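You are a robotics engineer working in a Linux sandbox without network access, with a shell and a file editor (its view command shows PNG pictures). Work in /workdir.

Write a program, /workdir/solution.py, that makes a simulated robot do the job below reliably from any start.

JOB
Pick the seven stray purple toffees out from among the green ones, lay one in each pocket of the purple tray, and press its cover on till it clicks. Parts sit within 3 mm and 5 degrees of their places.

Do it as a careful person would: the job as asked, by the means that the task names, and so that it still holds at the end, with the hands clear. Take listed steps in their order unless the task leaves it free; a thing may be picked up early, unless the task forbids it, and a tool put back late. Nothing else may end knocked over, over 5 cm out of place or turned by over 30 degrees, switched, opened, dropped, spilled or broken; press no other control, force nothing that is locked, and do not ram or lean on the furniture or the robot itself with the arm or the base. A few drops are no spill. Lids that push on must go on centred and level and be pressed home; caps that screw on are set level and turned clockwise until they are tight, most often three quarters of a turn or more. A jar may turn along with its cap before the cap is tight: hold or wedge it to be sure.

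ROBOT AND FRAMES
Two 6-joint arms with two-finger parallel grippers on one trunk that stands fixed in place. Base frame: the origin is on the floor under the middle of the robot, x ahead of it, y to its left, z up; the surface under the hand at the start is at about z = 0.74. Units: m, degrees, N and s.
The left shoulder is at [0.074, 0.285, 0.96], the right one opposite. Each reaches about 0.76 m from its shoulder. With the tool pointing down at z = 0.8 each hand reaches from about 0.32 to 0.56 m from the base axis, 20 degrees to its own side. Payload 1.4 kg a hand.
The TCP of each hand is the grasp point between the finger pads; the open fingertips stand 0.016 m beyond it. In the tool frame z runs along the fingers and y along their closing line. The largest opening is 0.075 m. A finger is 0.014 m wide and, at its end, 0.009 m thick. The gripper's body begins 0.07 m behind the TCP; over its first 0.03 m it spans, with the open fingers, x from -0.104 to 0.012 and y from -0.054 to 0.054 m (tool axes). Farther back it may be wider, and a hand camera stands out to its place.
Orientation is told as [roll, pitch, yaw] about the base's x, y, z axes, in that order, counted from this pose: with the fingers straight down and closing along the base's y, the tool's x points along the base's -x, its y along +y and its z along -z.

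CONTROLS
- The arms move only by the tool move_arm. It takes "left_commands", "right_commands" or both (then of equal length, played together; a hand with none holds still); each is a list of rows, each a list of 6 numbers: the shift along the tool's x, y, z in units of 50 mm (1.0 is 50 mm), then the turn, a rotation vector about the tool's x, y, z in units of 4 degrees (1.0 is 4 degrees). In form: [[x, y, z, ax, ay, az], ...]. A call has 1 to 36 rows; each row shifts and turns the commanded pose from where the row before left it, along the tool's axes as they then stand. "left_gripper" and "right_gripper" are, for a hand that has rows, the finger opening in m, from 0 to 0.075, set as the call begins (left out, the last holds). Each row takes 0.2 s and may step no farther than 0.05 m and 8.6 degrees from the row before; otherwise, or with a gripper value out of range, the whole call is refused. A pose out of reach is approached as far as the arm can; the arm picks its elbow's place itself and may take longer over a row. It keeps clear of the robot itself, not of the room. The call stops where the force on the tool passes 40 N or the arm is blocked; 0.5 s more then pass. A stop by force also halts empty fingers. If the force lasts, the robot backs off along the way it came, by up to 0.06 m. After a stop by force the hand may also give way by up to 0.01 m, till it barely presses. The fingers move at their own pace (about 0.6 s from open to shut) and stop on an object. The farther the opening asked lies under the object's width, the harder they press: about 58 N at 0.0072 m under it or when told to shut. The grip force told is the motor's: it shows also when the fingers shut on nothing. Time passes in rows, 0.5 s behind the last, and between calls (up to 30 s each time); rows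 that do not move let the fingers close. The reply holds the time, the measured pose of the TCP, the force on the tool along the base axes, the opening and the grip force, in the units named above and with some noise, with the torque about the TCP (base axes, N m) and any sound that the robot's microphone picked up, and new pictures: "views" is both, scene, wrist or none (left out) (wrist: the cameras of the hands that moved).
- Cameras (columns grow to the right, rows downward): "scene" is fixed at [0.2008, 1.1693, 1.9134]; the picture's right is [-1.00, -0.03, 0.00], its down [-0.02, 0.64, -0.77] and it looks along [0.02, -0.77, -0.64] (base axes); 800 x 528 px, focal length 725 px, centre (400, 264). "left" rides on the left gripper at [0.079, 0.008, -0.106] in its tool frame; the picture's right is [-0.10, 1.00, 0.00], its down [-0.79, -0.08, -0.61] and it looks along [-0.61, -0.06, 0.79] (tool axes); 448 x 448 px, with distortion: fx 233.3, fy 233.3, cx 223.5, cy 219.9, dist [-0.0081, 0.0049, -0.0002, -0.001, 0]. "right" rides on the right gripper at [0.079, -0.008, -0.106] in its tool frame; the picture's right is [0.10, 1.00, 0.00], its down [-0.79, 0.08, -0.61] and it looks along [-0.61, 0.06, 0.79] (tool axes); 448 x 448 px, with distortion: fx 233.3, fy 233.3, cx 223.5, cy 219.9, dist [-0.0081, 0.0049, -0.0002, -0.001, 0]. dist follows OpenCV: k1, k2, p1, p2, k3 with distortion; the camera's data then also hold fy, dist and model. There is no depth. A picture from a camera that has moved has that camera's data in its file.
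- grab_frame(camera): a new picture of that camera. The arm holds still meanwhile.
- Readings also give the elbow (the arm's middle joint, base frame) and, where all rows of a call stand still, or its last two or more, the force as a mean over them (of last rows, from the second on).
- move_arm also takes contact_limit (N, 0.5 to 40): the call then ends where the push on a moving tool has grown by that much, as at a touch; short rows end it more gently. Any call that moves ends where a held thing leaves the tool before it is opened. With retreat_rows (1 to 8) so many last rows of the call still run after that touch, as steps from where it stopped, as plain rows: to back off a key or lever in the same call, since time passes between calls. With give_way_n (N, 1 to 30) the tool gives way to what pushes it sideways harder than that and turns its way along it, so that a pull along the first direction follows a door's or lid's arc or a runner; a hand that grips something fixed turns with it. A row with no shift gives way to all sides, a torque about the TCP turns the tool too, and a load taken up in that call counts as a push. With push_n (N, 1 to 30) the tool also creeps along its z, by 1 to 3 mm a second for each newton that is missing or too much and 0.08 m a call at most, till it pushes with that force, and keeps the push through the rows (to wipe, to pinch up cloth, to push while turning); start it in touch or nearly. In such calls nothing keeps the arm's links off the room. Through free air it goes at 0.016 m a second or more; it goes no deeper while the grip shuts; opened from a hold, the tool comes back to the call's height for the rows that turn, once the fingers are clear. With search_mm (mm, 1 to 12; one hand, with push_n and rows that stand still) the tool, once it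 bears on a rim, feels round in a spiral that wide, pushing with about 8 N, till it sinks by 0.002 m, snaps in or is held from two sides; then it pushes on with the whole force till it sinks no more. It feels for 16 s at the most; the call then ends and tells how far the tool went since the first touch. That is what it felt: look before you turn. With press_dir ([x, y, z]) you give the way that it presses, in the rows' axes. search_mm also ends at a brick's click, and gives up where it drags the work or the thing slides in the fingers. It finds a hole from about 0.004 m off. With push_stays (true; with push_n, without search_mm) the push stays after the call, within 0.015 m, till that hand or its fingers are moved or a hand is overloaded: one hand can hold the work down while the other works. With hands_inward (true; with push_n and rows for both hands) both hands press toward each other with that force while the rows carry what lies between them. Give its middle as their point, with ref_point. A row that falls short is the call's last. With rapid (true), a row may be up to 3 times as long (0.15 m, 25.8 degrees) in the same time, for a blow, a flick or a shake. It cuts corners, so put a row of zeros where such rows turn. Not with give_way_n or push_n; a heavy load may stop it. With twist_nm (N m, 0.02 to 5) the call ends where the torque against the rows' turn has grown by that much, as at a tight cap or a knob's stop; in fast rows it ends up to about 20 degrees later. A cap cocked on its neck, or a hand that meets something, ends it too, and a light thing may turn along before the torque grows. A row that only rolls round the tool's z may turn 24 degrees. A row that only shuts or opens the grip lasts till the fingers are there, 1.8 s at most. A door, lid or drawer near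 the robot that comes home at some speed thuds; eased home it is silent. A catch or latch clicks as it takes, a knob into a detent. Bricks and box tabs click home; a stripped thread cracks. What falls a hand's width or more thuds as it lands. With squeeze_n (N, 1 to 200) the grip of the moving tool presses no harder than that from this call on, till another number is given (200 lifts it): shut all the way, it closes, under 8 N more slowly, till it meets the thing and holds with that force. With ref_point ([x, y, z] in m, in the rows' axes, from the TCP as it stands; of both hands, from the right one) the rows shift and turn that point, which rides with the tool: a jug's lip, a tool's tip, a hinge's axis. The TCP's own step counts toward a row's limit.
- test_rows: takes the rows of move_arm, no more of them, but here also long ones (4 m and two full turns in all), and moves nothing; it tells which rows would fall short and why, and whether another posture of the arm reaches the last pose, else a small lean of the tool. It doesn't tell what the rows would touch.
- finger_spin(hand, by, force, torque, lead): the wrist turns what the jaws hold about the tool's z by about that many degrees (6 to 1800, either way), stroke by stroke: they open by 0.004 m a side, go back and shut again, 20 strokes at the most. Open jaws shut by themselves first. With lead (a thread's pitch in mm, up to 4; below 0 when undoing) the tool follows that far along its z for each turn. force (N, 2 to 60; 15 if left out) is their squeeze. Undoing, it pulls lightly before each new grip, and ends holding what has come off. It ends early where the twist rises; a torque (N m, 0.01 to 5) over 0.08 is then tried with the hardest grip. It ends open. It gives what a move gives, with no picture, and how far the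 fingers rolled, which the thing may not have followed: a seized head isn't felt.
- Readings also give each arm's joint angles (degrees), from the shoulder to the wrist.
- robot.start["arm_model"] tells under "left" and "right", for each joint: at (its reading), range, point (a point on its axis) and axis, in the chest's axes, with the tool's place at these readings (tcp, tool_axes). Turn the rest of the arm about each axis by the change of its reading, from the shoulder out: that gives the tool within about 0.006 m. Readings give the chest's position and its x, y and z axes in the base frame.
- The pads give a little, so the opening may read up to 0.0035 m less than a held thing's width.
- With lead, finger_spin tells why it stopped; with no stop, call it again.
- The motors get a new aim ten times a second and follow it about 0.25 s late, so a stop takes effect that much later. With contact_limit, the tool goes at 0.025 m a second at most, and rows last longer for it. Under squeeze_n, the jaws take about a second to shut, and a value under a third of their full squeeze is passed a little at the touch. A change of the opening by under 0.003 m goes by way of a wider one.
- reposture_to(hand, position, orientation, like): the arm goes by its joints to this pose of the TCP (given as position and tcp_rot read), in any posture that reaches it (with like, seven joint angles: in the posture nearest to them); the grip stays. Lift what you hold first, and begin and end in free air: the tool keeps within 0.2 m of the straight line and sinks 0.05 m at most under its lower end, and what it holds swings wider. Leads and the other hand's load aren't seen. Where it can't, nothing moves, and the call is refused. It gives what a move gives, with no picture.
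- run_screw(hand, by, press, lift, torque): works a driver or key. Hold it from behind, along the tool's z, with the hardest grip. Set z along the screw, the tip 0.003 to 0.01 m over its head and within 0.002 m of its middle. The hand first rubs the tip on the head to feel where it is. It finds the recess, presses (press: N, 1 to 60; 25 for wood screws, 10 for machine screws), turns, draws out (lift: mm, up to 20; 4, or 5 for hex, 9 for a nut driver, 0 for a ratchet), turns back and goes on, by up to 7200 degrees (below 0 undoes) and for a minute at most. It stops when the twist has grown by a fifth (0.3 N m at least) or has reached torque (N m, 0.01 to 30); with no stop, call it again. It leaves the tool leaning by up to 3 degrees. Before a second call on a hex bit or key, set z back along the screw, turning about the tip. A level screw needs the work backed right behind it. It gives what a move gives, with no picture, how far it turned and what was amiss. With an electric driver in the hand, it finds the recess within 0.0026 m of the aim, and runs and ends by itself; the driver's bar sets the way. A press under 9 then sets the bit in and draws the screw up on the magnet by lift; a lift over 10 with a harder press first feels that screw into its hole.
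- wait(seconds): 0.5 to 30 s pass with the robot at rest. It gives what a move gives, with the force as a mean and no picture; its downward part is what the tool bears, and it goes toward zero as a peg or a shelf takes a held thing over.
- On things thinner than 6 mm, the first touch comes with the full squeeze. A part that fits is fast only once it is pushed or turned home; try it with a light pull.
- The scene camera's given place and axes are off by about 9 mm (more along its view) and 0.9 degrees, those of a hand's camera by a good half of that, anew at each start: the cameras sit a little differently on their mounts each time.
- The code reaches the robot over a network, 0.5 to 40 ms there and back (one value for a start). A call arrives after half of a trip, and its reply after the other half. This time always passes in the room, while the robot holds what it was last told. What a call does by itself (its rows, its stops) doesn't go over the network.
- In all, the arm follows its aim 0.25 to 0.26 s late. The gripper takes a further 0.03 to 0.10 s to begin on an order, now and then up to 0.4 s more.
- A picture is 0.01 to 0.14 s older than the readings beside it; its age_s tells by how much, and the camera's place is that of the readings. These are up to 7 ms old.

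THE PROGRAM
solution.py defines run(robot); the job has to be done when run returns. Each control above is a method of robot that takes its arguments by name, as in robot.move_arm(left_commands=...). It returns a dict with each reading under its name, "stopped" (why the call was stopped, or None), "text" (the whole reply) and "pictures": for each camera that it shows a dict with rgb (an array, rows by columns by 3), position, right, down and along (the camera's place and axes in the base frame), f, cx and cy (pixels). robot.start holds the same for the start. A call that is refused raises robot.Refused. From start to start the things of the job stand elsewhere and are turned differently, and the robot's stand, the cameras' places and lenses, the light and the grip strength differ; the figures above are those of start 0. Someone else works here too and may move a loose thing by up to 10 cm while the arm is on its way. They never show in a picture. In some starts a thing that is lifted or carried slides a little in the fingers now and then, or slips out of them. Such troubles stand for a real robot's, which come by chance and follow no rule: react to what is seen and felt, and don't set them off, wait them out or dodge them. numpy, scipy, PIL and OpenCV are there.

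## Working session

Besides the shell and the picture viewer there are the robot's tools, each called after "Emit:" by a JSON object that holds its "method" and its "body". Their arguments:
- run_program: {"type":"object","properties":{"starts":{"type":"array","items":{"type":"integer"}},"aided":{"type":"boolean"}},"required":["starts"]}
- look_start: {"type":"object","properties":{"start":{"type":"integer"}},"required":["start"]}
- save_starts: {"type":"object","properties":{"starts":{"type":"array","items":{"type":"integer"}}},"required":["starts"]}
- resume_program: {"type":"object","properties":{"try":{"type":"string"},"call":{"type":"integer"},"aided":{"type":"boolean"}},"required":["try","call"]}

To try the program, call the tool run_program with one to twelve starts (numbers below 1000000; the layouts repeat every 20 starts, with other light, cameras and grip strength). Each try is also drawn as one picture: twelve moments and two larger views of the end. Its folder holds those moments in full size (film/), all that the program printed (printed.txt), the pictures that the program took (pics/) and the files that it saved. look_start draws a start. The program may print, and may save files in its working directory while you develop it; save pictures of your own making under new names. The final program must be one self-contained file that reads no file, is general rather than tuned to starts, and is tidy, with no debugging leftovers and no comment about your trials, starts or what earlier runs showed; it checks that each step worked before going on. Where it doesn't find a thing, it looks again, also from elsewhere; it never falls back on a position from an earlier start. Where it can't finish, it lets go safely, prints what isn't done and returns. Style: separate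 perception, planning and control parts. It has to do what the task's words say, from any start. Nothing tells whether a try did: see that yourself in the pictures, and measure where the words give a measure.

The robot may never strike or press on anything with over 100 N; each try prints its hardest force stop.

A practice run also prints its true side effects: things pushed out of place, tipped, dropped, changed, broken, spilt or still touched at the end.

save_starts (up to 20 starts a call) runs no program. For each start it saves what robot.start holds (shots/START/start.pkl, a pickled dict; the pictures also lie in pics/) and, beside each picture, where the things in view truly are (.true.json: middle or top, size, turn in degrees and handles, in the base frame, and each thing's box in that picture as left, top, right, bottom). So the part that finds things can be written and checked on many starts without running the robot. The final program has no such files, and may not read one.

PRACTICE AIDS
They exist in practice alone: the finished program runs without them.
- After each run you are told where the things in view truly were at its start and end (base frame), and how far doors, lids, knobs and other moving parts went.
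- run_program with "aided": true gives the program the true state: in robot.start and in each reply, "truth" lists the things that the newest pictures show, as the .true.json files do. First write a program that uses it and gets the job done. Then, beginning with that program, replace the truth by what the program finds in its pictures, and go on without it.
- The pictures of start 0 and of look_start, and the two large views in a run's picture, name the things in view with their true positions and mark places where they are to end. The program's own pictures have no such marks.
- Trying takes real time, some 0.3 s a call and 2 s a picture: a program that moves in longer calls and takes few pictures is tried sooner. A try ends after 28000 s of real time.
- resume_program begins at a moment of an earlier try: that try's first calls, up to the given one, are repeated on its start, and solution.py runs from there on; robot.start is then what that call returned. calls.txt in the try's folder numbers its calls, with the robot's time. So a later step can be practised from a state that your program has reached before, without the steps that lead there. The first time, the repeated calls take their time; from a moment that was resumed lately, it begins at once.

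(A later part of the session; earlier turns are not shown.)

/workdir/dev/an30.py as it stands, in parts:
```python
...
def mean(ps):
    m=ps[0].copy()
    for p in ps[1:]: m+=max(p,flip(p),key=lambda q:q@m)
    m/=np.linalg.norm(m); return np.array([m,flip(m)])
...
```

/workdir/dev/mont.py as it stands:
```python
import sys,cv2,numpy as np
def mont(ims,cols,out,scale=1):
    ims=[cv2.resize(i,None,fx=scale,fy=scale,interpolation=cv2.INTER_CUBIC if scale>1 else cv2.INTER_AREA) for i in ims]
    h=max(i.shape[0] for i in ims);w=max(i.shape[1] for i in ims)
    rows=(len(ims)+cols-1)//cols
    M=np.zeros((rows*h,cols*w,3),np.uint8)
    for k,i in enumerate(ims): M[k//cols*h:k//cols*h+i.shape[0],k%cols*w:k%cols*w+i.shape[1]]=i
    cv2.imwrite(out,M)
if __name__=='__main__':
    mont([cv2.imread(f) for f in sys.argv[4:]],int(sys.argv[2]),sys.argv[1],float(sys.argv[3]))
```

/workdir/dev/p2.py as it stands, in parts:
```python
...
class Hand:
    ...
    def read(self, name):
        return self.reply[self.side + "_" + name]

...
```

```bash
cd /workdir && sed -n 430,850p dev/p1.py
```

```text
        self.mount, self.calibrated = mount, False
        self.error = np.zeros(3)
        self.view = self.reading = self.bearing = self.levelled_at = None

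    def take(self, picture, reading, bearing):
        self.view, self.reading, self.bearing = View(picture), reading, bearing

    def offset(self, bearing, change=0.0):
        tilt_out, tilt_round, height = self.error + change
        return np.r_[0, 0, height, rotation([0, 0, bearing]) @ (tilt_out, tilt_round, 0)]

    def camera(self, change=0.0):
        return moved(self.reading, self.offset(self.bearing, change)) @ self.mount

    def look_up(self, image, points):
        return sample(image, self.view.project(transform(inverse(self.camera()), points)))

    def seen_at_height(self, frame, z):
        """The flat pose at height z that lies on the same line of sight."""
        camera = self.camera()[:3, 3]
        ray = frame[:3, 3] - camera
        return flat_pose(*(camera + ray * (z - camera[2]) / ray[2]), yaw_of(frame))

    def from_above(self, image, centre, reach, z, cell):
        """A square map of the image laid on the plane at height z, with each cell's place."""
        span = np.arange(-round(reach / cell), round(reach / cell) + 1) * cell
        places = np.dstack(np.meshgrid(centre[0] + span, centre[1] + span))
        return self.look_up(image, with_z(places, z)).astype(np.float32), places

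    def doubt(self):
        """Grows from 0 to 1 with the way that the hand has come since its error was learnt."""
        if self.levelled_at is None:
            return 3.0
        way = gap(self.levelled_at, self.reading)
        return min(1.0, np.linalg.norm(way[:3]) / 0.06 + np.linalg.norm(way[3:]) / (20 * DEG))

    def level(self, things, believable, doubt):
        """Fit things (match, pose) that lie flat, and the hand's error with them; None if it isn't believable."""
        tilt, slack = (0.15 + doubt) * DEG, (2 + 8 * min(doubt, 1)) * MM
        spreads = np.r_[tilt, tilt, slack / 2, np.tile([slack, slack, slack / 0.15], len(things))]

        def placed(x):
            return [moved(frame, np.r_[dx, dy, 0, 0, 0, turn])
                    for (_, frame), (dx, dy, turn) in zip(things, x[3:].reshape(-1, 3))]

        def seen(x):
            to_camera = inverse(self.camera(x[:3]))
            return [to_camera @ frame for frame in placed(x)]

        def errors(x):
            return np.concatenate([m.errors(self.view, frame) for m, frame in zip(matches, seen(x))])

        x = np.zeros(len(spreads))
        for radius in WIDE if doubt > 0.4 else NARROW:
            matches = [match(self.view, frame, radius) for (match, _), frame in zip(things, seen(x))]
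            x = robust_fit(errors, spreads, radius / 5, x)
        fit = Fit(seen(x)[0], matches[0].hits(self.view, seen(x)[0]))
        dbg('level', things[0][0].__name__, len(things), placed(x)[0][:3, 3] / MM, yaw_of(placed(x)[0]) / DEG, fit.hits.sum(), len(fit.hits), (self.error + x[:3]) / [DEG, DEG, MM], believable(self.view, fit))
        if not believable(self.view, fit):
            return None
        self.error, self.levelled_at = self.error + x[:3], self.reading
        return placed(x)[0]

    def fit(self, match, frame, spreads, radii):
        """Fit one thing in all six ways; spreads are along and about its own axes."""
        start = inverse(self.camera()) @ frame
        x = np.zeros(6)
        for radius in radii:
            matches = match(self.view, start @ small_move(x), radius)
            x = robust_fit(lambda x: matches.errors(self.view, start @ small_move(x)), spreads, radius / 5, x)
        return Fit(frame @ small_move(x), matches.hits(self.view, start @ small_move(x)))

    def hits(self, match, frame, within):
        seen = inverse(self.camera()) @ frame
        return match(self.view, seen, within + 2).hits(self.view, seen, within)


def template_search(top, places, template, reach, yaws):
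    """Best score and yaw at every cell for a template given as a function of its own x and y."""
    cell = places[0, 1, 0] - places[0, 0, 0]
    span = np.arange(-round(reach / cell), round(reach / cell) + 1) * cell
    x, y = np.meshgrid(span, span)
    scores = []
    for yaw in yaws:
        kernel = template(x * np.cos(yaw) + y * np.sin(yaw), y * np.cos(yaw) - x * np.sin(yaw))
        kernel = (kernel / kernel[kernel > 0].sum()).astype(np.float32)
        scores.append(cv2.filter2D(np.nan_to_num(top), -1, kernel, borderType=cv2.BORDER_CONSTANT))
    return np.max(scores, axis=0), np.asarray(yaws)[np.argmax(scores, axis=0)]


def peaks(score, yaw, places, z, least, room):
    """Poses at the best scores, no two within room (half sizes) of each other."""
    found = []
    while score.max() > least and len(found) < 12:
        best = np.unravel_index(score.argmax(), score.shape)
        found.append(flat_pose(*places[best], z, yaw[best]))
        local = transform(inverse(found[-1]), with_z(places, z))
        score = np.where((np.abs(local[..., :2]) < room).all(2), 0, score)
    return found


def tray_template(x, y):
    plastic = (np.abs(x) < TRAY_HALF[0]) & (np.abs(y) < TRAY_HALF[1])
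    weight = np.where(plastic, 1.0, -1.0 * ((np.abs(x) < TRAY_HALF[0] + 0.02) & (np.abs(y) < TRAY_HALF[1] + 0.02)))
    for px, py in POCKETS:
        weight[(np.abs(x - px) < POCKET_HALF[0]) & (np.abs(y - py) < POCKET_HALF[1])] = -0.7
    return weight


def toffee_template(x, y):
    x, y = np.abs(x) / MM, np.abs(y) / MM
    return np.select([(x < 15) & (y < 18), (x < 15) & (y < 29), (x < 21) & (y < 35)], [0.15, 1.0, -0.6], 0.0)


def handle_template(x, y):
    x, y = np.abs(x) / MM, np.abs(y) / MM
    return np.select([(x < 8) & (y < 25), (x < 18) & (y < 40), (x < 30) & (y < 52)], [1.0, 0.0, -0.3], 0.0)


def plastic_colour(view):
    return np.clip(view.purple / 0.3, 0, 1) * np.clip((view.soft[..., 2] - 0.35) / 0.25, 0, 1)


def handle_colour(view):
    """The handle's full purple; the tray's is paled where it shows through the cover."""
    return np.clip(view.purple / 0.55, 0, 1) ** 2 * plastic_colour(view)


def crimp_colour(view):
    return np.clip((view.purple - 0.08) / 0.17, 0, 1) * np.clip((0.6 - view.soft[..., 2]) / 0.25, 0, 1)


def find_tray(eye, centre, reach):
    top, places = eye.from_above(plastic_colour(eye.view), centre, reach + 0.14, TABLE_Z + 0.012, 3 * MM)
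    score, yaw = template_search(top, places, tray_template, 0.16, np.arange(0, 360, 4) * DEG)
    for guess in peaks(score, yaw, places, TABLE_Z, 0.25, TRAY_HALF)[:1]:
        return follow_tray(eye, guess)
    return None


def follow_tray(eye, tray, close=False):
    """The tray's pose near where it was, or None. Close up, only a part of it has to show."""
    if close and eye.doubt() > 0.4:
        span = np.arange(-15, 16, 3) * MM
        guesses = [shifted(tray, x, y) for x, y in product(span, span)]
        tray = max(guesses, key=lambda guess: eye.hits(match_tray, guess, 3).sum())
    if close:
        return eye.level([(match_tray, tray)], part_of_tray_shows, eye.doubt())
    return eye.level([(match_tray, tray)], whole_tray_shows, max(eye.doubt(), 1))


def search_bin(eye, guess, reach, turn, step, expected):
    """The pose on a grid round the guess at which the bin's outlines best divide tinted from clear."""
    span = np.linspace(-reach, reach, 2 * round(reach / step) + 1)
    shifts = np.array(list(product(span, span, (0,)))) @ guess[:3, :3].T
    outlines = bin_outlines(transform(inverse(guess), eye.camera()[:3, 3] - shifts))
    pairs = (outlines + np.array([-0.6, 0.6])[:, None, None, None] * step * OFF_THE_WALL)[:, :, ::2]
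    surprise = np.minimum(np.linalg.norm(guess[:3, 3] + shifts - expected[:3, 3], axis=1) / (15 * MM), 4)
    found = []
    for yaw in np.linspace(-turn, turn, 2 * round(turn * 0.2 / step) + 1):
        turned = guess @ flat_pose(0, 0, 0, yaw)
        inside, outside = eye.look_up(eye.view.wall, transform(turned, pairs) + shifts[:, None])
        score = np.nansum(inside - outside, axis=1) - surprise
        found.append((score.max(), shifted(turned, *shifts[score.argmax()])))
    dbg('bin score', max(f[0] for f in found))
    return max(found, key=lambda scored: scored[0])[1]


def some_wall_shows(view, fit):
    return fit.hits.sum() >= 18


def three_walls_show(view, fit):
    hits = fit.hits.reshape(2, -1).sum(0)
    return hits.sum() >= 36 and sum(hits[BIN_BORDER_OUT @ out > 0.5].sum() >= 6 for out in SIDES) >= 3


def find_bin(eye, expected, reach, turn, believable=some_wall_shows):
    """The bin's pose near the expected one, or None. The eye is levelled on it and on the toffees that lie in it."""
    guess = expected
    for step, test in ((10 * MM, lambda view, fit: fit.hits.any()), (4 * MM, believable)):
        guess = search_bin(eye, guess, reach, turn, step, expected)
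        things = [(match_bin, guess)]
        for toffee, hits in (fit_toffee(eye, likely) for likely in likely_toffees(eye, guess[:3, 3], 0.19)):
            on_floor = toffee[2, 3] < LYING_Z + 2.5 * step and beyond(guess, BIN_HALF, toffee[:3, 3]) < 0
            if hits.mean() > 0.55 and on_floor:
                things.append((match_toffee, eye.seen_at_height(toffee, LYING_Z)))
        guess, reach, turn = eye.level(things, test, max(eye.doubt(), 1)), 56 * MM, 2.4 * DEG
        if guess is None:
            break
    return guess


def fit_toffee(eye, guess):
    return eye.fit(match_toffee, flattened(guess), mm_deg(10, 10, 6, 0.7, 0.7, 8), WIDE)


def likely_toffees(eye, centre, reach, z=LYING_Z):
    """Rough poses of what looks like a purple toffee within reach of centre."""
    top, places = eye.from_above(crimp_colour(eye.view), centre, reach + 0.04, z, 2 * MM)
    score, yaw = template_search(top, places, toffee_template, 0.042, np.arange(0, 180, 6) * DEG)
    score[np.linalg.norm(places - centre[:2], axis=2) > reach] = 0
    return peaks(score, yaw, places, z, 0.45, (0.027, 0.05))


def recognise_toffee(eye, wrapper, guess):
    """A toffee's pose near the guess by its crimps or, where they are partly hidden, by its print; or None."""
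    fit = fit_toffee(eye, guess)
    by_print = None if fit.hits.mean() > 0.7 else wrapper.find(eye, flattened(guess))
    dbg('toffee', fit.pose[:3, 3] / MM, yaw_of(fit.pose) / DEG, fit.hits.mean(), None if by_print is None else np.r_[by_print[:3, 3] / MM, yaw_of(by_print) / DEG])
    return fit.pose if by_print is None and fit.hits.mean() > 0.55 else by_print


def find_toffees(eye, wrapper, centre, reach, z=LYING_Z):
    found = [recognise_toffee(eye, wrapper, guess) for guess in likely_toffees(eye, centre, reach, z)]
    return [toffee for toffee in found if toffee is not None]


def follow_toffee(eye, wrapper, toffee):
    """The toffee's pose near where it was, or None."""
    for guess in [toffee] + likely_toffees(eye, toffee[:3, 3], 15 * MM, toffee[2, 3]):
        found = recognise_toffee(eye, wrapper, guess)
        if found is not None:
            return max(both_ways(found), key=lambda way: way[:3, 0] @ toffee[:3, 0])
    return None


def toffee_top():
    x, y = np.meshgrid(np.arange(-11, 12.0), np.arange(-17, 18.0))
    return np.dstack([x, y, 8 * np.sqrt((1 - (x / 18) ** 2) * (1 - (y / 23) ** 2))]) * MM


TOFFEE_TOP = toffee_top()


def wrapper_print(eye, toffee):
    """The print on a toffee's top, freed of the lighting, as a unit vector."""
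    pixels = eye.view.project(transform(inverse(eye.camera()) @ toffee, TOFFEE_TOP)).astype(np.float32)
    shade = np.log(cv2.remap(eye.view.soft, pixels, None, cv2.INTER_LINEAR) + 0.03)
    hue = shade - shade.mean(2, keepdims=True)
    parts = hue - hue.mean((0, 1)), shade - cv2.GaussianBlur(shade, (0, 0), 3)
    return np.concatenate([part.ravel() / (np.linalg.norm(part) + 1e-6) for part in parts]) / np.sqrt(2)


def climb(score, starts, steps):
    """The best of the starts, improved by ever smaller steps."""
    best = np.array(max(starts, key=score), float)
    for share in (1, 1, 0.5, 0.5, 0.25):
        best = max(best + share * np.array(steps) * list(product((0, -1, 1), repeat=len(best))), key=score)
    return best


class Wrapper:
    """The print that all the toffees bear, as the mean of clear views of it."""

    def __init__(self):
        self.sum = np.zeros(2 * TOFFEE_TOP.size)

    def learn(self, eye, toffee):
        if eye.hits(match_toffee, toffee, 1.2).mean() > 0.8:
            self.sum += max((wrapper_print(eye, way) for way in both_ways(toffee)), key=self.sum.dot)

    def find(self, eye, guess):
        """The pose, near the guess and at its height, of a toffee that shows the print; or None."""
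        def lying(x, y, turn):
            return guess @ flat_pose(x * MM, y * MM, 0, turn * DEG)

        def likeness(offset):
            prints = [wrapper_print(eye, way) for way in both_ways(lying(*offset))]
            return max(seen @ self.sum for seen in prints) / np.linalg.norm(self.sum)

        if not self.sum.any():
            return None
        best = climb(likeness, product(np.arange(-6, 7, 1.5), np.arange(-12, 13, 1.5), (0,)), (1, 1, 3))
        dbg('print', best, likeness(best))
        return lying(*best) if likeness(best) > 0.62 else None


def measure_held_toffee(eye, toffee):
    """The pose of a toffee that has just been lifted, and that may not have lain flat."""
    starts = [toffee @ pose(rotation([swivel * DEG, 0, 0])) for swivel in (0, -12, 12)]
    fit = max((eye.fit(match_toffee, start, mm_deg(0.5, 4, 4, 10, 2, 1), WIDE) for start in starts),
              key=lambda fit: fit.hits.sum())
    dbg('measured', eye.hits(match_toffee, toffee, 1.2).mean(), fit.hits.mean(), gap(np.eye(4), inverse(toffee) @ fit.pose) / ([MM] * 3 + [DEG] * 3))
    return fit.pose if fit.hits.mean() > max(0.65, eye.hits(match_toffee, toffee, 1.2).mean() + 0.2) else toffee


def follow_held_toffee(eye, toffee, first_print):
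    """The pose of a toffee in the fingers, which may have slid or swivelled in them; None if it is lost."""
    def slid(along, up, swivel):
        return toffee @ small_move(mm_deg(0, along, up, swivel, 0, 0))

    def likeness(slide):
        return wrapper_print(eye, slid(*slide)) @ first_print

    as_before = likeness((0, 0, 0))
    dbg('held', as_before, likeness((-1, 0, 0)), likeness((1, 0, 0)))
    if as_before > max(0.7, likeness((-1, 0, 0)), likeness((1, 0, 0))):
        return toffee
    best = climb(likeness, product(np.arange(-21, 22, 1.5), (0, -6, -12), range(-45, 46, 15)), (1, 1.5, 5))
    dbg('slipped', best, likeness(best))
    if likeness(best) < max(0.6, as_before + 0.03):
        return toffee if as_before > 0.6 else None
    fit = eye.fit(match_toffee, slid(*best), mm_deg(0.3, 2, 2, 5, 0.3, 0.3), NARROW)
    both_ends = min(fit.hits[TOFFEE_EDGE_OUT[:, 1] == end].mean() for end in (-1, 1)) >= 0.6
    dbg('refit', gap(np.eye(4), inverse(toffee) @ fit.pose) / ([MM] * 3 + [DEG] * 3), fit.hits.mean(), both_ends)
    return fit.pose if both_ends else slid(*best)


def follow_seated_toffee(eye, wrapper, toffee):
    """The pose of a toffee that lies in a pocket, near where it was, by its print or else by its crimps; or None."""
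    by_print = wrapper.find(eye, toffee)
    if by_print is not None:
        return by_print
    fit = eye.fit(match_toffee, toffee, mm_deg(2, 4, 0.1, 0.1, 0.1, 3), WIDE)
    return flattened(fit.pose) if fit.hits.mean() > 0.55 else None


def is_bare(eye, pocket):
    floor = transform(pocket, np.array(list(product((-9, 0, 9), range(-22, 23, 4), (-8,)))) * MM)
    return np.mean((eye.look_up(eye.view.green, floor) > 0.45) & (eye.look_up(eye.view.purple, floor) < 0.1)) > 0.95


def fit_cover(eye, guess):
    return eye.fit(match_cover, guess, mm_deg(8, 8, 5, 2, 2, 5), WIDE)


def likely_covers(eye, centre, reach):
    """Rough poses of the cover by what looks like its handle within reach of centre."""
    top, places = eye.from_above(handle_colour(eye.view), centre, reach + 0.06, centre[2] + HANDLE_H, 2 * MM)
    score, yaw = template_search(top, places, handle_template, 0.06, np.arange(0, 180, 6) * DEG)
    score[np.abs(places - centre[:2]).max(2) > reach + 0.02] = 0
    return peaks(score, yaw, places, centre[2], 0.35, (0.03, 0.04))[:4]


def recognise_cover(eye, guesses):
    """The cover's pose on the line of sight to one of the guesses, if both its handle and its shell show; or None."""
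    best, most = None, 0.37
    for lower, guess in product(np.array([0, 7, -7]) * MM, guesses):
        ray = transform(guess, (0, 0, HANDLE_H)) - eye.camera()[:3, 3]
        start = shifted(guess, *ray * lower / max(-ray[2], 0.06))
        start = eye.fit(match_handle, start, mm_deg(10, 10, 2, 0.3, 0.3, 6), WIDE).pose
        fit = fit_cover(eye, start)
        if fit.hits.mean() > most + 0.03 and eye.hits(match_handle, fit.pose, 1.5).mean() > 0.35:
            best, most = fit.pose, fit.hits.mean()
        if most > 0.72:
            break
    dbg('cover', np.zeros(3) if best is None else best[:3, 3] / MM, np.zeros(2) if best is None else rotvec(best[:3, :3] @ flattened(best)[:3, :3].T)[:2] / DEG, 0 if best is None else yaw_of(best) / DEG, most)
    return best


def find_cover(eye, centre, reach):
    return recognise_cover(eye, likely_covers(eye, np.r_[centre[:2], TABLE_Z], reach))


def follow_cover(eye, cover):
    """The cover's pose near where it was, or None."""
    nearby = [pose(cover[:3, :3], likely[:3, 3]) for likely in likely_covers(eye, cover[:3, 3], 15 * MM)]
    return recognise_cover(eye, [cover] + nearby[:1])


def cover_sits_on(eye, tray):
    """Whether the cover's shell shows round the tray, and its handle over the tray's middle."""
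    home = shifted(tray, z=COVER_HOME_H)
    handle_shows = any(coincide(handle, home, 12 * MM, 9 * DEG) for handle in likely_covers(eye, home[:3, 3], 0))
    return handle_shows and fit_cover(eye, home).hits.mean() > 0.45


def follow_held_cover(eye, cover):
    """The pose of the cover in the fingers, which may have slid or swivelled in them; None if it is lost."""
    hits = eye.hits(match_cover, cover, 1.2).mean()
    starts = [cover @ pose(pos=(0, 0, HANDLE_H)) @ small_move(mm_deg(0, 0, -drop, swivel, 0, 0))
              @ pose(pos=(0, 0, -HANDLE_H)) for drop, swivel in product((0, 6), (0, -6, 6))]
    best = max((fit_cover(eye, start) for start in starts[:1 if hits > 0.6 else None]), key=lambda fit: fit.hits.sum())
    dbg('cover held', hits, gap(np.eye(4), inverse(cover) @ best.pose) / ([MM] * 3 + [DEG] * 3), best.hits.mean())
    if best.hits.mean() < hits + 0.12:
        return cover if hits > 0.3 else None
    return best.pose if best.hits.mean() > 0.4 else None


class Surroundings:
    """What is in the fingers' way round a place: toffees, whatever can't be seen, the bin's walls and the tray."""

    CELL, TOFFEE_TOP_Z = 1 * MM, LYING_Z + TOFFEE_HALF[2] + 1 * MM

    def __init__(self, eye, bin_pose, tray, centre, reach, toffee=None):
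        blue, places = eye.from_above(eye.view.soft[..., 2], centre, reach, LYING_Z, self.CELL)
        taken = ~(blue > 0.6 * np.nanpercentile(blue, 70))
        if toffee is not None:
            camera = eye.camera()[:3, 3]
            share = (toffee[2, 3] - camera[2]) / (LYING_Z - camera[2])
            at_its_height = camera + (with_z(places, LYING_Z) - camera) * share
            taken &= beyond(toffee, TOFFEE_HALF[:2], at_its_height) > 2.5 * MM
        taken = cv2.morphologyEx(taken.astype(np.uint8), cv2.MORPH_OPEN, np.ones((3, 3), np.uint8))
        taken = cv2.morphologyEx(taken, cv2.MORPH_CLOSE, np.ones((5, 5), np.uint8))
        self.distance = self.CELL * (cv2.distanceTransform(1 - taken, cv2.DIST_L2, 3)
                                     - cv2.distanceTransform(taken, cv2.DIST_L2, 3))
        self.corner, self.bin, self.tray, self.toffee = places[0, 0], bin_pose, tray, toffee
        self.in_bin = beyond(bin_pose, BIN_HALF, centre) < 0
        dbg_map(self, blue, taken)

    def from_toffees(self, points):
        level = np.nan_to_num(sample(self.distance, (points[..., :2] - self.corner) / self.CELL), nan=-0.02)
        up = (points[..., 2] - self.TOFFEE_TOP_Z) / TOFFEE_HALF[2] + 1
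        rounding = TOFFEE_HALF[0] * (1 - np.sqrt(1 - np.clip(up, 0, 1) ** 2))
        return np.maximum(level + rounding, points[..., 2] - self.TOFFEE_TOP_Z).min(-1)

    def from_walls(self, points):
        outside = beyond(self.bin, BIN_HALF, points)
        rim = TABLE_Z + np.interp(transform(inverse(self.bin), points)[..., 1], *BIN_RIM_PROFILE)
        wall = np.maximum(-outside - BIN_WALL if self.in_bin else outside, points[..., 2] - rim)
        tray = np.maximum(beyond(self.tray, TRAY_HALF, points), points[..., 2] - TABLE_Z - DECK_H)
        return np.minimum(wall, tray).min(-1)

    def clears_stand(self, points):
        left_of_bin = transform(inverse(self.bin), points)[:, 0] < -BIN_HALF[0] - 25 * MM
        return not np.any(left_of_bin & (points[:, 2] < STAND_Z))

    def room(self, points):
        """The least distance from the points to anything; negative inside it."""
        return np.minimum(self.from_toffees(points), self.from_walls(points))
```

```bash
cd /workdir && ls; ls -d runs/03[34]* 2>/dev/null | head -40; cat dev/tr.sh; cat dev/harness.py; cat dev/show.py
```

```text
__pycache__
dev
pics
runs
shots
solution.py
start0
tmp
runs/033_start80
runs/033_start81
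runs/033_start82
runs/033_start83
runs/033_start85
runs/033_start87
runs/033_start90
runs/033_start91
runs/033_start93
runs/033_start96
runs/033_start97
runs/033_start98
runs/034_start101
runs/034_start102
runs/034_start104
runs/034_start106
runs/034_start108
runs/034_start109
runs/034_start111
runs/034_start112
runs/034_start114
runs/034_start115
runs/034_start117
runs/034_start119
#!/bin/bash
# tr.sh RUN from to : compact trace between call numbers
awk -v a=$2 -v b=$3 '/^[0-9]/{on=($1>=a&&$1<=b)} on' /workdir/runs/$1/trace.txt | sed -E 's/fill_tray>|move_on>|<genexpr>>|close_tray>|>follow|>swing|fill_pocket>//g; s/ +/ /g; s/\[ /[/g; s/ \]/]/g; s/ F\[[^]]*\]/&/' | cut -c1-${4:-170}


import pickle as _pk, traceback as _tb
class _Spy:
    def __init__(s,r): s._r=r; s.start=r.start; s.Refused=r.Refused; s.log=[('start',{},r.start,'')]
    def __getattr__(s,n):
        f=getattr(s._r,n)
        def g(*a,**k):
            r=f(*a,**k); who='>'.join(x.name for x in _tb.extract_stack()[:-1] if x.filename==g.__code__.co_filename and x.name not in("run","play","send","straight","follow","fill_tray","close_tray","<lambda>","deliver"))
            s.log.append((n,k,r,who)); h='left' if 'left_commands' in k else 'right'
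            if n!='test_rows' and h+'_position' in r and (k.get('views')=='wrist' or r['stopped'] or r.get('heard') or ('views' not in k and (not _looks() or any('reach' in a for a in r)))):
                _tr.append(f"{len(s.log)-1} {r['time']} {who} {h[0]} {r[h+'_position']} {r[h+'_tcp_rot']} F{r[h+'_force']} w{r[h+'_width']} g{r[h+'_grasp_force']} {r['stopped'] or ''} {[(a,v) for a,v in r.items() if 'reach' in a or 'sound' in a or 'hear' in a] or ''}")
            return r
        return g
def _looks():
    import sys
    f=sys._getframe()
    while f is not None:
        if f.f_code.co_name=='play': return f.f_locals['look']
        f=f.f_back
_tr=[]
def dbg(*a): _tr.append('   # '+' '.join(str(np.round(x,2)) if isinstance(x,(np.ndarray,float)) else str(x) for x in a))
_run=run
class _Hybrid:
    def __init__(s,r,run,n): s._r=r; s.Refused=r.Refused; s.L=_pk.load(open(f'/workdir/runs/{run}/log.pkl','rb')); s.start=s.L[0][2]; s.i=0; s.n=int(n)
    def move_arm(s,**k):
        s.i+=1
        if s.i>s.n: return s._r.move_arm(**k)
        o=s.L[s.i][1]
        assert set(o)==set(k) and all(np.shape(k[a])==np.shape(o[a]) and (a=='views' or np.allclose(k[a],o[a],atol=1e-3)) for a in k),('replay differs',s.i)
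        return s.L[s.i][2]
def run(robot):
    if robot.start['time']>0.01: robot=_Hybrid(robot,*open('/workdir/dev/resume.txt').read().split())
    spy=_Spy(robot); np.set_printoptions(suppress=True,linewidth=200)
    try: _run(spy)
    finally:
        _pk.dump(spy.log,open('log.pkl','wb')); open('trace.txt','w').write('\n'.join(_tr)+'\n')
_maps=[]
def dbg_map(s,blue,taken):
    import os
    if os.path.exists('calls.txt') or 'runs' in os.getcwd():
        _maps.append(0); im=np.dstack([np.clip(np.nan_to_num(blue)*200,0,255)]*3).astype('uint8'); im[...,2]=np.maximum(im[...,2],taken*140); cv2.imwrite(f'map{len(_maps):02d}.png',im)
import sys,pickle,cv2,numpy as np
from mont import mont
run=sys.argv[1];ids=[int(a) for a in sys.argv[2].split(',')];cols=int(sys.argv[3]);sc=float(sys.argv[4])
box=[int(a) for a in sys.argv[5].split(',')] if len(sys.argv)>5 else [0,0,448,448]
L=pickle.load(open(f'/workdir/runs/{run}/log.pkl','rb'));ims=[]
for i in ids:
    for c,p in L[i][2].get('pictures',{}).items():
        im=((p['rgb'][box[1]:box[3],box[0]:box[2],::-1]/255.)**.7*255).astype('uint8');im=cv2.resize(im,None,fx=sc,fy=sc,interpolation=cv2.INTER_CUBIC if sc>1 else cv2.INTER_AREA)
        cv2.putText(im,str(i),(3,16),0,.6,(0,255,255),2);ims.append(im)
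mont(ims,cols,'/workdir/tmp/a.png')
```

```bash
cd /workdir && for r in 034_start111 034_start108 033_start87; do echo == $r; n=$(grep -n 'grip_cover' runs/$r/trace.txt | head -1 | cut -d: -f1); grep -E '^[0-9]' runs/$r/trace.txt | grep -E 'grip_cover|press_cover|take_cover' | awk '{print $1}' | sed -n '1p;$p'; done; n=$(grep -n 'grip_cover' runs/034_start108/trace.txt | head -1 | cut -d: -f1); tail -n +$n runs/034_start108/trace.txt | sed -E 's/persist>//; s/ +/ /g; s/\[ /[/g; s/ \]/]/g' | cut -c1-200 | head -110
```

```text
== 034_start111
535
737
== 034_start108
634
699
== 033_start87
427
511
637 904.1 take_cover>grip_cover>swing r [0.5164, -0.2861, 0.8265] [1.7, 7.0, 118.2] F[0.0, 0.2, -0.4] w0.036 g0.1 
 # cover [513.76 -287.95 735.25] [-1.14 -0.53] 28.11 0.83
 # steer [-3.29 -0.62 -11.22 -0.16 -0.17 0.14]
639 906.2 take_cover>grip_cover>steer>nudge r [0.5144, -0.2869, 0.8166] [1.3, 7.4, 118.3] F[0.6, 1.1, 0.1] w0.036 g0.1 
 # cover [513.76 -287.75 734.95] [-1.15 -0.48] 28.09 0.8
 # steer [-1.29 0.37 -1.62 0.01 0.37 -0.03]
641 908.6 take_cover>grip_cover>nudge r [0.5149, -0.2854, 0.7899] [1.1, 7.5, 118.4] F[-0.5, -0.4, 2.0] w0.036 g0.1 
 # cover [513.43 -286.92 735.] [-1.22 -0.55] 27.88 0.76
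 # steer [-2.12 -0.29 -1.86 0. 0.59 -0.37]
643 910.6 take_cover>grip_cover>steer>nudge r [0.513, -0.2861, 0.7874] [1.7, 7.3, 118.3] F[0.8, -0.1, 0.2] w0.036 g0.0 
644 911.3 take_cover>grip_cover>steer>nudge r [0.513, -0.2861, 0.7874] [1.7, 7.3, 118.3] F[-0.2, 0.5, 1.2] w0.036 g0.1 
 # cover [513.66 -288.91 735.31] [-0.88 -0.21] 27.91 0.77
 # steer [0.01 -1.58 0.94 0.11 -0.03 -0.16]
646 915.2 take_cover>grip_cover>grip r [0.5128, -0.2863, 0.7873] [1.8, 7.2, 118.3] F[0.1, -1.0, 0.7] w0.0153 g42.3 
 # cover [513.9 -288.85 735.05] [-0.77 -0.36] 27.82 0.73
648 918.0 take_cover>rise r [0.5076, -0.287, 0.8381] [3.2, 6.8, 118.5] F[1.0, 0.4, -2.5] w0.0153 g42.3 
649 918.7 take_cover>rise r [0.5076, -0.287, 0.8381] [3.2, 6.8, 118.5] F[0.0, 0.3, -2.0] w0.0153 g43.0 
 # cover held 0.54 [-0.09 -1.74 0.36 0.66 0.17 0.23] 0.66
651 923.7 press_cover_on>swing r [0.2876, -0.2962, 0.8521] [0.2, 9.4, 10.1] F[1.9, 0.0, -2.5] w0.0153 g42.4 
 # cover held 0.47 [-0.14 1.96 -1.71 0.68 0.44 -0.34] 0.64
 # level match_tray 1 [278.68 -297.1 740.] -80.37 113 370 [0.26 -1.79 -3.93] True
653 926.3 press_cover_on>go r [0.286, -0.2961, 0.8271] [-0.3, 9.5, 9.9] F[0.8, -0.1, -1.4] w0.0153 g42.5 
 # cover held 0.57 [-0.21 -0.29 0.31 -0.47 0.28 -0.12] 0.63
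 # level match_tray 1 [278.77 -296.41 740.] -80.11 115 370 [0.38 -2.01 -4.06] True
 # steer [-4.33 0.29 -12.88 -0.42 0.96 0.29]
655 929.1 press_cover_on>steer>nudge r [0.283, -0.2952, 0.8144] [-0.3, 10.4, 10.2] F[0.0, 0.5, -1.3] w0.0153 g42.4 
 # cover held 0.58 [-0.33 -0.16 0.25 -0.44 0.34 0.08] 0.64
 # level match_tray 1 [279. -296.1 740.] -80.14 95 370 [0.53 -2.03 -4.36] True
 # steer [-1.1 -0.31 0.12 -0.41 0.09 -0.04]
657 931.1 press_cover_on>steer>nudge r [0.2821, -0.2949, 0.8131] [-0.8, 10.4, 10.1] F[0.0, -0.9, -1.5] w0.0153 g43.2 
 # cover held 0.59 [-0.33 -0.15 0.24 -0.46 0.35 0.07] 0.63
 # level match_tray 1 [278.53 -295.85 740.] -80.15 97 370 [0.54 -1.94 -4.05] True
 # steer [-0.67 -0.36 1.11 0.07 0.08 -0.03]
 # cover held 0.59 [-0.33 -0.15 0.24 -0.46 0.35 0.07] 0.63
 # level match_tray 1 [278.47 -295.85 740.] -80.16 96 370 [0.54 -1.91 -4.05] True
 # steer [-0.73 -0.35 -3.89 0.07 0.05 -0.04]
659 933.4 press_cover_on>steer>nudge r [0.2812, -0.2953, 0.8107] [-0.8, 10.5, 10.1] F[0.1, 0.3, -0.6] w0.0153 g42.7 
 # cover held 0.58 [-0.33 -0.12 0.3 -0.44 0.32 0.05] 0.62
 # level match_tray 1 [278.53 -296.04 740.] -80.16 98 370 [0.65 -1.96 -4.33] True
 # steer [0.23 -0.14 -1.21 -0.02 0.01 -0.04]
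 # cover held 0.58 [-0.33 -0.12 0.3 -0.44 0.32 0.05] 0.62
 # level match_tray 1 [278.54 -295.96 740.] -80.17 98 370 [0.69 -1.98 -4.34] True
 # steer [0.24 -0.07 -1.2 -0.06 0.02 -0.04]
661 936.4 press_cover_on>nudge r [0.2812, -0.2959, 0.8058] [-0.8, 10.3, 10.2] F[-0.4, 0.3, 2.3] w0.0153 g42.6 
 # cover held 0.57 [-0.51 -0.15 0.2 -0.54 0.56 -0.01] 0.67
 # level match_tray 1 [279.13 -296.16 740.] -80.28 92 370 [0.87 -1.91 -3.98] True
 # off [0.37 -1.16 7.79 -0.38 -1.17 8.34 0.37 -0.26 6.97 -0.39 -0.26 7.51]
663 938.4 press_cover_on>nudge r [0.2815, -0.296, 0.8043] [-0.7, 10.3, 10.3] F[-1.3, -1.1, 5.8] w0.0153 g42.8 
 # cover held 0.45 [-0.79 0.07 0.16 -0.32 0.97 0.03] 0.65
 # level match_tray 1 [279.52 -295.66 740.] -80.23 89 370 [0.86 -2.01 -3.42] True
 # off [0.22 -1.31 9.1 -0.72 -1.31 9.01 0.17 -0.19 4.72 -0.77 -0.19 4.63]
665 940.5 press_cover_on>nudge r [0.2806, -0.2964, 0.801] [-0.7, 10.7, 10.3] F[-1.4, 0.3, 6.5] w0.0153 g42.8 
 # cover held 0.22 [0.09 2.33 -0.02 3.09 -0.12 0.13] 0.59
 # level match_tray 1 [279.31 -295.27 740.] -80.26 91 370 [0.9 -1.09 -1.88] True
 # off [0.97 -1.1 4.88 -0.27 -1.18 9.91 0.91 0.53 0.3 -0.33 0.45 5.33]
666 942.2 rise r [0.2794, -0.2967, 0.8342] [-0.7, 10.8, 10.2] F[0.4, -0.9, -2.4] w0.0153 g42.7 
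669 944.8 locate_tray>look_at>swing r [0.3394, -0.2965, 0.9071] [-1.2, 15.2, 1.6] F[-1.3, 0.3, -2.3] w0.0153 g42.9 
 # level match_tray 1 [278.16 -297.34 740.] -80.33 143 370 [0.01 -1.6 -5.39] True
671 949.6 press_cover_on>swing r [0.2853, -0.2963, 0.8521] [-0.9, 12.2, 9.4] F[2.4, -0.4, -2.1] w0.0153 g43.0 
 # cover held 0.56 [0.25 -0.23 -0.55 -0.29 -0.33 -0.1] 0.63
 # level match_tray 1 [278.67 -296.8 740.] -80.1 94 370 [0.33 -1.73 -4.56] True
673 953.4 press_cover_on>go r [0.2871, -0.2966, 0.825] [-1.2, 12.1, 9.6] F[0.2, -0.3, -0.9] w0.0153 g42.5 
674 954.1 press_cover_on>go r [0.2871, -0.2966, 0.825] [-1.2, 12.1, 9.6] F[0.2, 0.1, -0.7] w0.0153 g42.5 
 # cover held 0.59 [0.02 -0.22 -0.04 -0.46 -0. -0.09] 0.62
 # level match_tray 1 [278.48 -296.72 740.] -80.09 91 370 [0.32 -1.84 -4.62] True
 # steer [-5.81 0.47 -10.43 -0.33 0.95 0.33]
676 957.3 press_cover_on>steer>nudge r [0.2816, -0.2951, 0.8162] [-1.2, 12.9, 10.1] F[0.2, -0.9, -0.8] w0.0153 g42.2 
 # cover held 0.59 [0.02 -0.23 0.03 -0.48 -0. -0.1] 0.6
 # level match_tray 1 [278.61 -296.2 740.] -80.08 95 370 [0.56 -1.94 -4.78] True
 # steer [-0.18 -0.51 -1.46 -0.45 0.26 -0.17]
 # cover held 0.59 [0.02 -0.23 0.03 -0.48 -0. -0.1] 0.6
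 # level match_tray 1 [278.62 -296.14 740.] -80.08 95 370 [0.59 -1.94 -4.79] True
 # steer [-0.17 -0.45 -6.46 -0.48 0.27 -0.17]
678 959.2 press_cover_on>steer>nudge r [0.2809, -0.2957, 0.8094] [-1.7, 13.4, 9.9] F[-0.6, 0.0, -1.2] w0.0153 g42.5 
 # cover held 0.62 [0.18 -0.06 0.13 0.03 -0.17 -0.1] 0.62
 # level match_tray 1 [278.69 -296.07 740.] -80.21 94 370 [0.81 -1.97 -4.6] True
 # steer [0.61 0.22 0.16 -0.13 -0.12 -0.2]
 # cover held 0.62 [0.18 -0.06 0.13 0.03 -0.17 -0.1] 0.62
 # level match_tray 1 [278.69 -295.98 740.] -80.21 94 370 [0.86 -1.97 -4.61] True
 # steer [0.6 0.3 0.16 -0.17 -0.11 -0.2]
680 961.2 press_cover_on>nudge r [0.2827, -0.2952, 0.8002] [-1.7, 13.1, 9.9] F[-0.6, -1.1, -1.0] w0.0153 g42.4 
 # cover held 0.6 [0.09 -0.1 -0.01 -0.14 -0.19 -0.07] 0.63
 # level match_tray 1 [278.12 -296.03 740.] -79.78 84 370 [0.61 -1.53 -3.4] True
 # off [-0.27 1.97 3.25 0.4 1.97 2.5 -0.27 1.17 3.2 0.4 1.16 2.45]
682 963.1 press_cover_on>nudge r [0.2834, -0.2952, 0.7991] [-1.7, 12.9, 9.9] F[0.6, -0.4, 1.6] w0.0153 g42.4 
 # cover held 0.62 [0.05 -0.1 0.07 -0.23 -0.15 -0.11] 0.63
 # level match_tray 1 [278.47 -295.82 740.] -80.08 96 370 [0.56 -1.65 -3.49] True
 # off [0.48 2.02 1.48 0.29 2.02 1.63 0.48 2.26 1.66 0.29 2.26 1.82]
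684 964.6 press_cover_on>nudge r [0.283, -0.2953, 0.7983] [-1.7, 13.0, 9.9] F[0.3, -0.7, 4.2] w0.0153 g42.5 
 # cover held 0.64 [0.15 0.02 0.06 0.12 -0.23 -0.08] 0.65
 # level match_tray 1 [278.28 -295.83 740.] -80.09 93 370 [0.56 -1.66 -3.06] True
 # off [0.54 1.71 1.25 0.32 1.71 1.14 0.54 1.97 1.43 0.32 1.97 1.33]
686 966.2 press_cover_on>nudge r [0.2833, -0.2954, 0.7975] [-1.6, 13.1, 9.9] F[0.3, -1.4, 5.3] w0.0153 g42.4 
 # cover held 0.61 [-0.04 0.01 0.08 0.12 -0.03 -0.16] 0.64
 # level match_tray 1 [278.5 -295.19 740.] -80.01 89 370 [0.71 -1.64 -2.65] True
 # off [0.94 1.74 1.43 1. 1.74 1.04 0.94 1.67 0.76 1. 1.67 0.38]
688 967.8 press_cover_on>nudge r [0.2838, -0.2951, 0.7969] [-1.6, 13.0, 9.9] F[-0.4, -0.2, 8.1] w0.0153 g42.4 
 # cover held 0.58 [-0.17 -0.09 0.05 -0.2 0.14 -0.19] 0.65
 # level match_tray 1 [279.12 -294.58 740.] -80.03 88 370 [0.85 -1.6 -2.12] True
 # off [1.12 1.6 1.5 1.13 1.6 1.35 1.12 1.6 0.31 1.12 1.6 0.16]
690 969.8 press_cover_on>nudge r [0.2842, -0.2953, 0.7965] [-1.6, 12.9, 9.9] F[-0.6, -0.5, 11.9] w0.0153 g43.1 
 # cover held 0.58 [-0.26 -0.07 0.12 -0.25 0.26 -0.19] 0.62
 # level match_tray 1 [279.47 -294.54 740.] -80.04 82 370 [1. -1.5 -1.75] True
 # off [1.27 1.6 1.7 1.22 1.6 1.62 1.26 1.65 -0.03 1.21 1.65 -0.12]
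691 970.9 press_cover_on>nudge r [0.285, -0.2953, 0.7955] [-1.6, 13.0, 10.1] F[-0.8, -1.8, 14.3] w0.0154 g43.2 [('heard', 'snap')]
692 971.6 press_cover_on>nudge r [0.285, -0.2954, 0.7956] [-1.6, 13.0, 10.1] F[-0.1, -1.2, 14.5] w0.0154 g42.6 
693 972.4 press_cover_on>nudge r [0.285, -0.2955, 0.7954] [-1.6, 13.0, 10.1] F[0.2, -1.2, 18.0] w0.0154 g43.2 
695 974.0 press_cover_on>rise r [0.2833, -0.2952, 0.7968] [-1.5, 13.3, 10.1] F[1.3, -1.7, 1.7] w0.0154 g42.6 
697 976.1 press_cover_on>release>grip r [0.2795, -0.2961, 0.7958] [-1.9, 13.9, 10.0] F[1.1, -0.2, 0.6] w0.0214 g0.1 
699 978.1 press_cover_on>release>rise r [0.278, -0.2962, 0.8594] [-1.9, 14.2, 9.9] F[0.7, -1.0, -1.9] w0.0214 g0.2 
```

```bash
cd /workdir && cat > dev/an60.py <<'E'
import glob,re,sys
import numpy as np
for d in sorted(glob.glob('/workdir/runs/03[34]_*'))+sorted(glob.glob('/workdir/runs/028_*')):
    try: L=open(d+'/trace.txt').read().split('\n')
    except: continue
    offs=[];rot=None;out=[]
    cur=[]
    for l in L:
        m=re.match(r'(\d+) \S+ (\S+) r \[(.*?)\] \[(.*?)\] F\[(.*?)\]',l)
        if m and 'press_cover_on' in m.group(2):
            rot=np.array(m.group(4).split(','),float);pos=np.array(m.group(3).split(','),float)
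            if 'swing' in m.group(2) and cur: out.append(('caught',cur)); cur=[]
            if 'snap' in l and cur: out.append(('snap',cur)); cur=[]
        if '# off' in l:
            o=np.array(l.split('[')[1].split(']')[0].split(),float).reshape(4,3)
            cur.append((o.mean(0),rot,pos))
    for k,c in out:
        print(d[-12:],k,len(c),'first',np.round(c[0][0],1),'last',np.round(c[-1][0],1),'rot',c[-1][1],'pos',c[-1][2][:2])
E
python3 dev/an60.py
```

```text
/033_start80 snap 5 first [-1.4 -2.3  3.2] last [-2.  -2.1  1. ] rot [ 2.6 10.5 14. ] pos [ 0.2855 -0.2864]
/033_start81 snap 4 first [-1.   0.1  5.4] last [-2.1  0.3  2.7] rot [ 1.9  9.  -2.3] pos [ 0.2754 -0.2438]
/033_start82 snap 4 first [ 0.1 -2.   1.9] last [ 0.1 -1.7 -0.1] rot [-1.9 -3.3 -2.5] pos [ 0.2694 -0.2926]
/033_start83 snap 4 first [ 0.  -1.1  3. ] last [-0.4 -2.3  0.3] rot [ 1.8 -0.8 -1.4] pos [ 0.2675 -0.3451]
/033_start85 snap 5 first [-0.7  1.6  4.4] last [0.4 1.2 0.4] rot [ 1.3 10.4 13.9] pos [ 0.2694 -0.2878]
/033_start87 caught 3 first [-0.9  1.   7.2] last [-0.6  0.1  5. ] rot [ -1.5 -24.3  24.4] pos [ 0.3241 -0.5402]
/033_start87 snap 7 first [-0.2  0.3  7.3] last [-0.2 -2.7  0.6] rot [ -0.8 -22.9  24.5] pos [ 0.327  -0.5393]
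/033_start90 snap 4 first [-0.2  1.7  3.5] last [-0.6  2.3  1.2] rot [-0.6  9.5 -1.8] pos [ 0.2582 -0.2796]
/033_start91 snap 4 first [-0.2 -1.1  2.1] last [-1.  -0.9  1.2] rot [  2.9 -14.7   0. ] pos [ 0.2771 -0.4873]
/033_start93 snap 3 first [ 0.1 -1.1  1.5] last [-0.  -1.3  0.9] rot [  1.4 -15.2  13.2] pos [ 0.274  -0.2835]
/033_start96 snap 4 first [-0.6 -1.1  3.8] last [-1.  -2.3  0.6] rot [-0.7  7.4  0.8] pos [ 0.2548 -0.2681]
/033_start97 snap 5 first [-0.6 -1.2  5.7] last [-1.5 -2.   0.1] rot [ 0.1  9.6 -6.1] pos [ 0.2552 -0.2555]
/033_start98 snap 6 first [-1.   0.1  4.2] last [0.5 0.3 0.5] rot [ 0.5 10.3 -3.2] pos [ 0.2741 -0.3029]
034_start101 snap 4 first [ 0.2 -0.6  3.9] last [-1.1 -0.8  1. ] rot [ 1.   9.5 -1.7] pos [ 0.2729 -0.2428]
034_start102 snap 5 first [ 0.9 -1.5  2.7] last [ 0.3 -1.8 -0.4] rot [-2.  -4.  -2.2] pos [ 0.2695 -0.2916]
034_start104 snap 4 first [-1.   0.4  3.1] last [0.6 0.3 1.3] rot [-0.2  1.8 -7.6] pos [ 0.2686 -0.2741]
034_start106 snap 5 first [-0.2  2.4  4.6] last [0.8 1.3 0.1] rot [-0.1  5.7 -4.3] pos [ 0.2668 -0.2844]
034_start108 caught 3 first [-0.  -0.7  7.7] last [ 0.3 -0.3  5.1] rot [-0.7 10.7 10.3] pos [ 0.2806 -0.2964]
034_start108 snap 6 first [0.1 1.6 2.8] last [1.2 1.6 0.8] rot [-1.6 12.9  9.9] pos [ 0.2842 -0.2953]
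034_start109 snap 4 first [ 0.7 -1.8  4.2] last [ 0.5 -2.5  0.4] rot [ 0.7  2.1 -5.1] pos [ 0.2623 -0.2313]
034_start111 caught 4 first [-1.  -1.9  7.3] last [-1.8 -2.   5.4] rot [  0.  -17.1  -1.8] pos [ 0.2631 -0.4843]
034_start111 caught 3 first [-0.9 -1.1  7.8] last [-1.1 -2.9  5.8] rot [ -0.5 -17.   -0.8] pos [ 0.2679 -0.4842]
034_start111 caught 3 first [ 2.7 -0.2  7.7] last [ 3.2 -0.1  5.5] rot [ -0.2 -12.6  -0.6] pos [ 0.2668 -0.4817]
034_start111 snap 5 first [ 2.  -2.6  2.7] last [ 1.  -2.9 -0.9] rot [ 1.1 -9.8  0.7] pos [ 0.2745 -0.4863]
034_start112 snap 5 first [0.1 0.8 4.2] last [0.8 0.9 1.4] rot [-2.7  7.1 -9.6] pos [ 0.2819 -0.2841]
034_start114 snap 4 first [ 0.6 -1.   4. ] last [-0.2 -2.  -0. ] rot [-1.5 -3.5 13.2] pos [ 0.2837 -0.2882]
034_start115 snap 5 first [0.3 1.8 2.7] last [1.  2.2 0.9] rot [-0.3  7.7  8.9] pos [ 0.2863 -0.2905]
034_start117 snap 5 first [ 0.1 -2.2  4. ] last [-0.4 -1.7 -0.1] rot [-0.6 10.8 -6.4] pos [ 0.2503 -0.2532]
034_start119 snap 5 first [-0.3  1.   2.8] last [-0.7  1.9 -0.3] rot [  1.2   6.9 -13.9] pos [ 0.2817 -0.2794]
/028_start40 snap 4 first [ 0.4 -0.9  5.2] last [0.6 0.2 2.5] rot [ 2.   3.3 13.5] pos [ 0.2825 -0.2869]
/028_start41 caught 3 first [-0.6  1.6  7.3] last [-0.4  1.1  4.6] rot [ 1.7  9.5 -1.6] pos [ 0.2668 -0.2433]
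/028_start41 snap 5 first [-1.1 -1.3  5.5] last [-0.6 -1.7  1.1] rot [ 1.5 10.9 -1.5] pos [ 0.2707 -0.2418]
/028_start43 snap 3 first [ 0.1 -1.1  3.3] last [-0.1 -1.6  0.5] rot [ 1.7 -1.  -1.4] pos [ 0.2706 -0.3443]
/028_start45 snap 5 first [-0.5  1.1  3.7] last [0.2 0.2 0.7] rot [ 1.1 10.2 13.6] pos [ 0.2687 -0.2885]
/028_start47 snap 6 first [-0.2 -2.   1.7] last [-0.3 -3.2  0.9] rot [ -1.4 -22.3  24.4] pos [ 0.3271 -0.5392]
/028_start48 snap 6 first [0.4 1.7 6.2] last [0.7 1.6 1.2] rot [-0.1  8.7 10.6] pos [ 0.2773 -0.2962]
/028_start49 snap 3 first [-0.9 -0.7  5.2] last [-0.2 -1.6  1.4] rot [ 2.   1.1 -4.8] pos [ 0.2593 -0.2323]
/028_start51 snap 5 first [0.7 0.1 7.2] last [ 0.8 -3.4 -2.3] rot [  1.8 -13.5   0.4] pos [ 0.2765 -0.4862]
/028_start53 snap 4 first [-0.5 -1.9  3.3] last [-1.  -2.4  0.9] rot [ 1.2  1.1 13.1] pos [ 0.2836 -0.2828]
/028_start54 snap 4 first [-1.5 -3.3  2.8] last [-1.6 -4.2 -1.2] rot [ 0.4 -2.9 13.6] pos [ 0.2817 -0.2898]
/028_start56 snap 5 first [-0.4 -1.   3.7] last [-1.2 -1.   0.4] rot [-1.6  7.2  0.2] pos [ 0.2536 -0.2682]
/028_start59 snap 6 first [-0.6  0.8  4.4] last [-0.   1.4  0.1] rot [  1.    6.5 -14.1] pos [ 0.2849 -0.2793]
```

```bash
cd /workdir && cat dev/replay.py; cat dev/ed.py; cat dev/ends.py; cat dev/mkexp.py; sed -n 1,40p dev/e30.py | cut -c1-160
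```

```text
import sys,pickle,importlib.util,numpy as np
spec=importlib.util.spec_from_file_location('fin','/workdir/solution.py'); m=importlib.util.module_from_spec(spec); sys.modules['fin']=m; spec.loader.exec_module(m)
class Stop(BaseException): pass
class R:
    class Refused(Exception): pass
    def __init__(s,L): s.L=L; s.start=L[0][2]; s.i=0; s.worst=0
    def move_arm(s,**k):
        s.i+=1
        if s.i>=len(s.L): raise Stop('log ended')
        o=s.L[s.i][1]
        if set(o)!=set(k): raise Stop(f'keys differ {s.L[s.i][3]}')
        for a in k:
            if a=='views': assert k[a]==o[a]; continue
            if np.shape(k[a])!=np.shape(o[a]): raise Stop(f'shape differs {s.L[s.i][3]}')
            d=np.abs(np.array(k[a])-np.array(o[a])).max(); s.worst=max(s.worst,d)
            if d>0.01: raise Stop(f'differs {d} {s.L[s.i][3]}')
        return s.L[s.i][2]
for run in sys.argv[1:]:
    L=pickle.load(open(f'/workdir/runs/{run}/log.pkl','rb')); r=R(L)
    try: m.run(r); why='returned'
    except Stop as e: why=str(e)
    print(run,r.i,'of',len(L)-1,why,'worst',r.worst,flush=True)
class Ed:
    def __init__(s,f): s.f='/workdir/dev/'+f; s.s=open(s.f).read()
    def rep(s,a,b,all=False):
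        assert a in s.s,a
        s.s=s.s.replace(a,b) if all else s.s.replace(a,b,1)
    def between(s,a,b,new):
        i=s.s.index(a);j=s.s.index(b,i) if b else len(s.s)
        s.s=s.s[:i]+new+s.s[j:]
    def before(s,a,new): s.rep(a,new+a)
    def save(s): open(s.f,'w').write(s.s)
import sys,numpy as np
P=np.array([(44.2*(i-1.5),-36.1) for i in range(4)]+[(44.2*(i-1),36.1) for i in range(3)])
for line in sys.stdin:
    if not line.strip(): continue
    s,rest=line.split(':'); v=np.array(rest.replace(';',' ').split(),float).reshape(-1,3); t,f=v[0],v[1:8]
    best=None
    for dy in (0,):
        a=np.radians(t[2]+dy); R=np.array([[np.cos(a),np.sin(a)],[-np.sin(a),np.cos(a)]]); q=(f[:,:2]-t[:2])@R.T
        d=q[:,None]-P[None]; k=np.linalg.norm(d,axis=2).argmin(1); o=d[np.arange(7),k]
    turn=(f[:,2]-t[2]+90)%180-90
    print(s,'ok' if len(set(k))==7 else 'DOUBLE','max',np.linalg.norm(o,axis=1).max().round(1),'turn',np.abs(turn).max(),' '.join(f"{k[i]}:({o[i,0]:.1f},{o[i,1]:.1f})" for i in np.argsort(k)))
p3=open('/workdir/dev/p3.py').read()
base=p3[:p3.index('def run(robot):\n    Job')]
for n in ('e30','e31'):
    s=open(f'/workdir/dev/{n}.py').read()
    open(f'/workdir/dev/{n}.py','w').write(base+s[s.index('def run(robot):\n    job'):])


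def within(x, y, z, turn):
    """A test for steer: the tool is no farther off than this along and about its own axes."""
    return lambda off: (np.abs(off[:3, 3]) < (x, y, z)).all() and np.linalg.norm(rotvec(off[:3, :3])) < turn


def check(condition, what):
    if not condition:
        raise Setback(what)


def need(found, what):
    check(found is not None, what)
    return found


class Job:
    """The steps of the job, each checked before the next."""

    LEFT_ENTRY = tool_pose((0.32, 0.15, 0.95), -30 * DEG, 10 * DEG)
    PARKED = {"left": tool_pose((0.28, 0.40, 0.98), 0), "right": tool_pose((0.32, -0.38, 0.95), 0)}
    TRAY_LOOKOUTS = [(0.28, -0.33), (0.3, -0.15), (0.43, -0.33), (0.3, -0.5), (0.43, -0.5)]

    def __init__(self, robot):
        self.left, self.right = Hand(robot, "left"), Hand(robot, "right")
        self.active = self.left
        self.tray = None
        self.empty = set()      # the numbers of the pockets that were seen to be empty
        self.seated = {}        # the poses of the toffees in the pockets, in the tray's frame, by their numbers
        self.wrapper = Wrapper()
        self.bins = {}          # the bin's pose as each hand saw it last
        self.tray_drawn, self.bin_drawn = 0.0, False
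        self.loose = []         # the other purple toffees; their poses, like the next ones, are in the bin's frame
        self.tried = []         # a toffee's pose for each turn that it has had
        self.failed = []        # the poses of the tool in which grips failed

    # The hands

    def work_with(self, hand):
```

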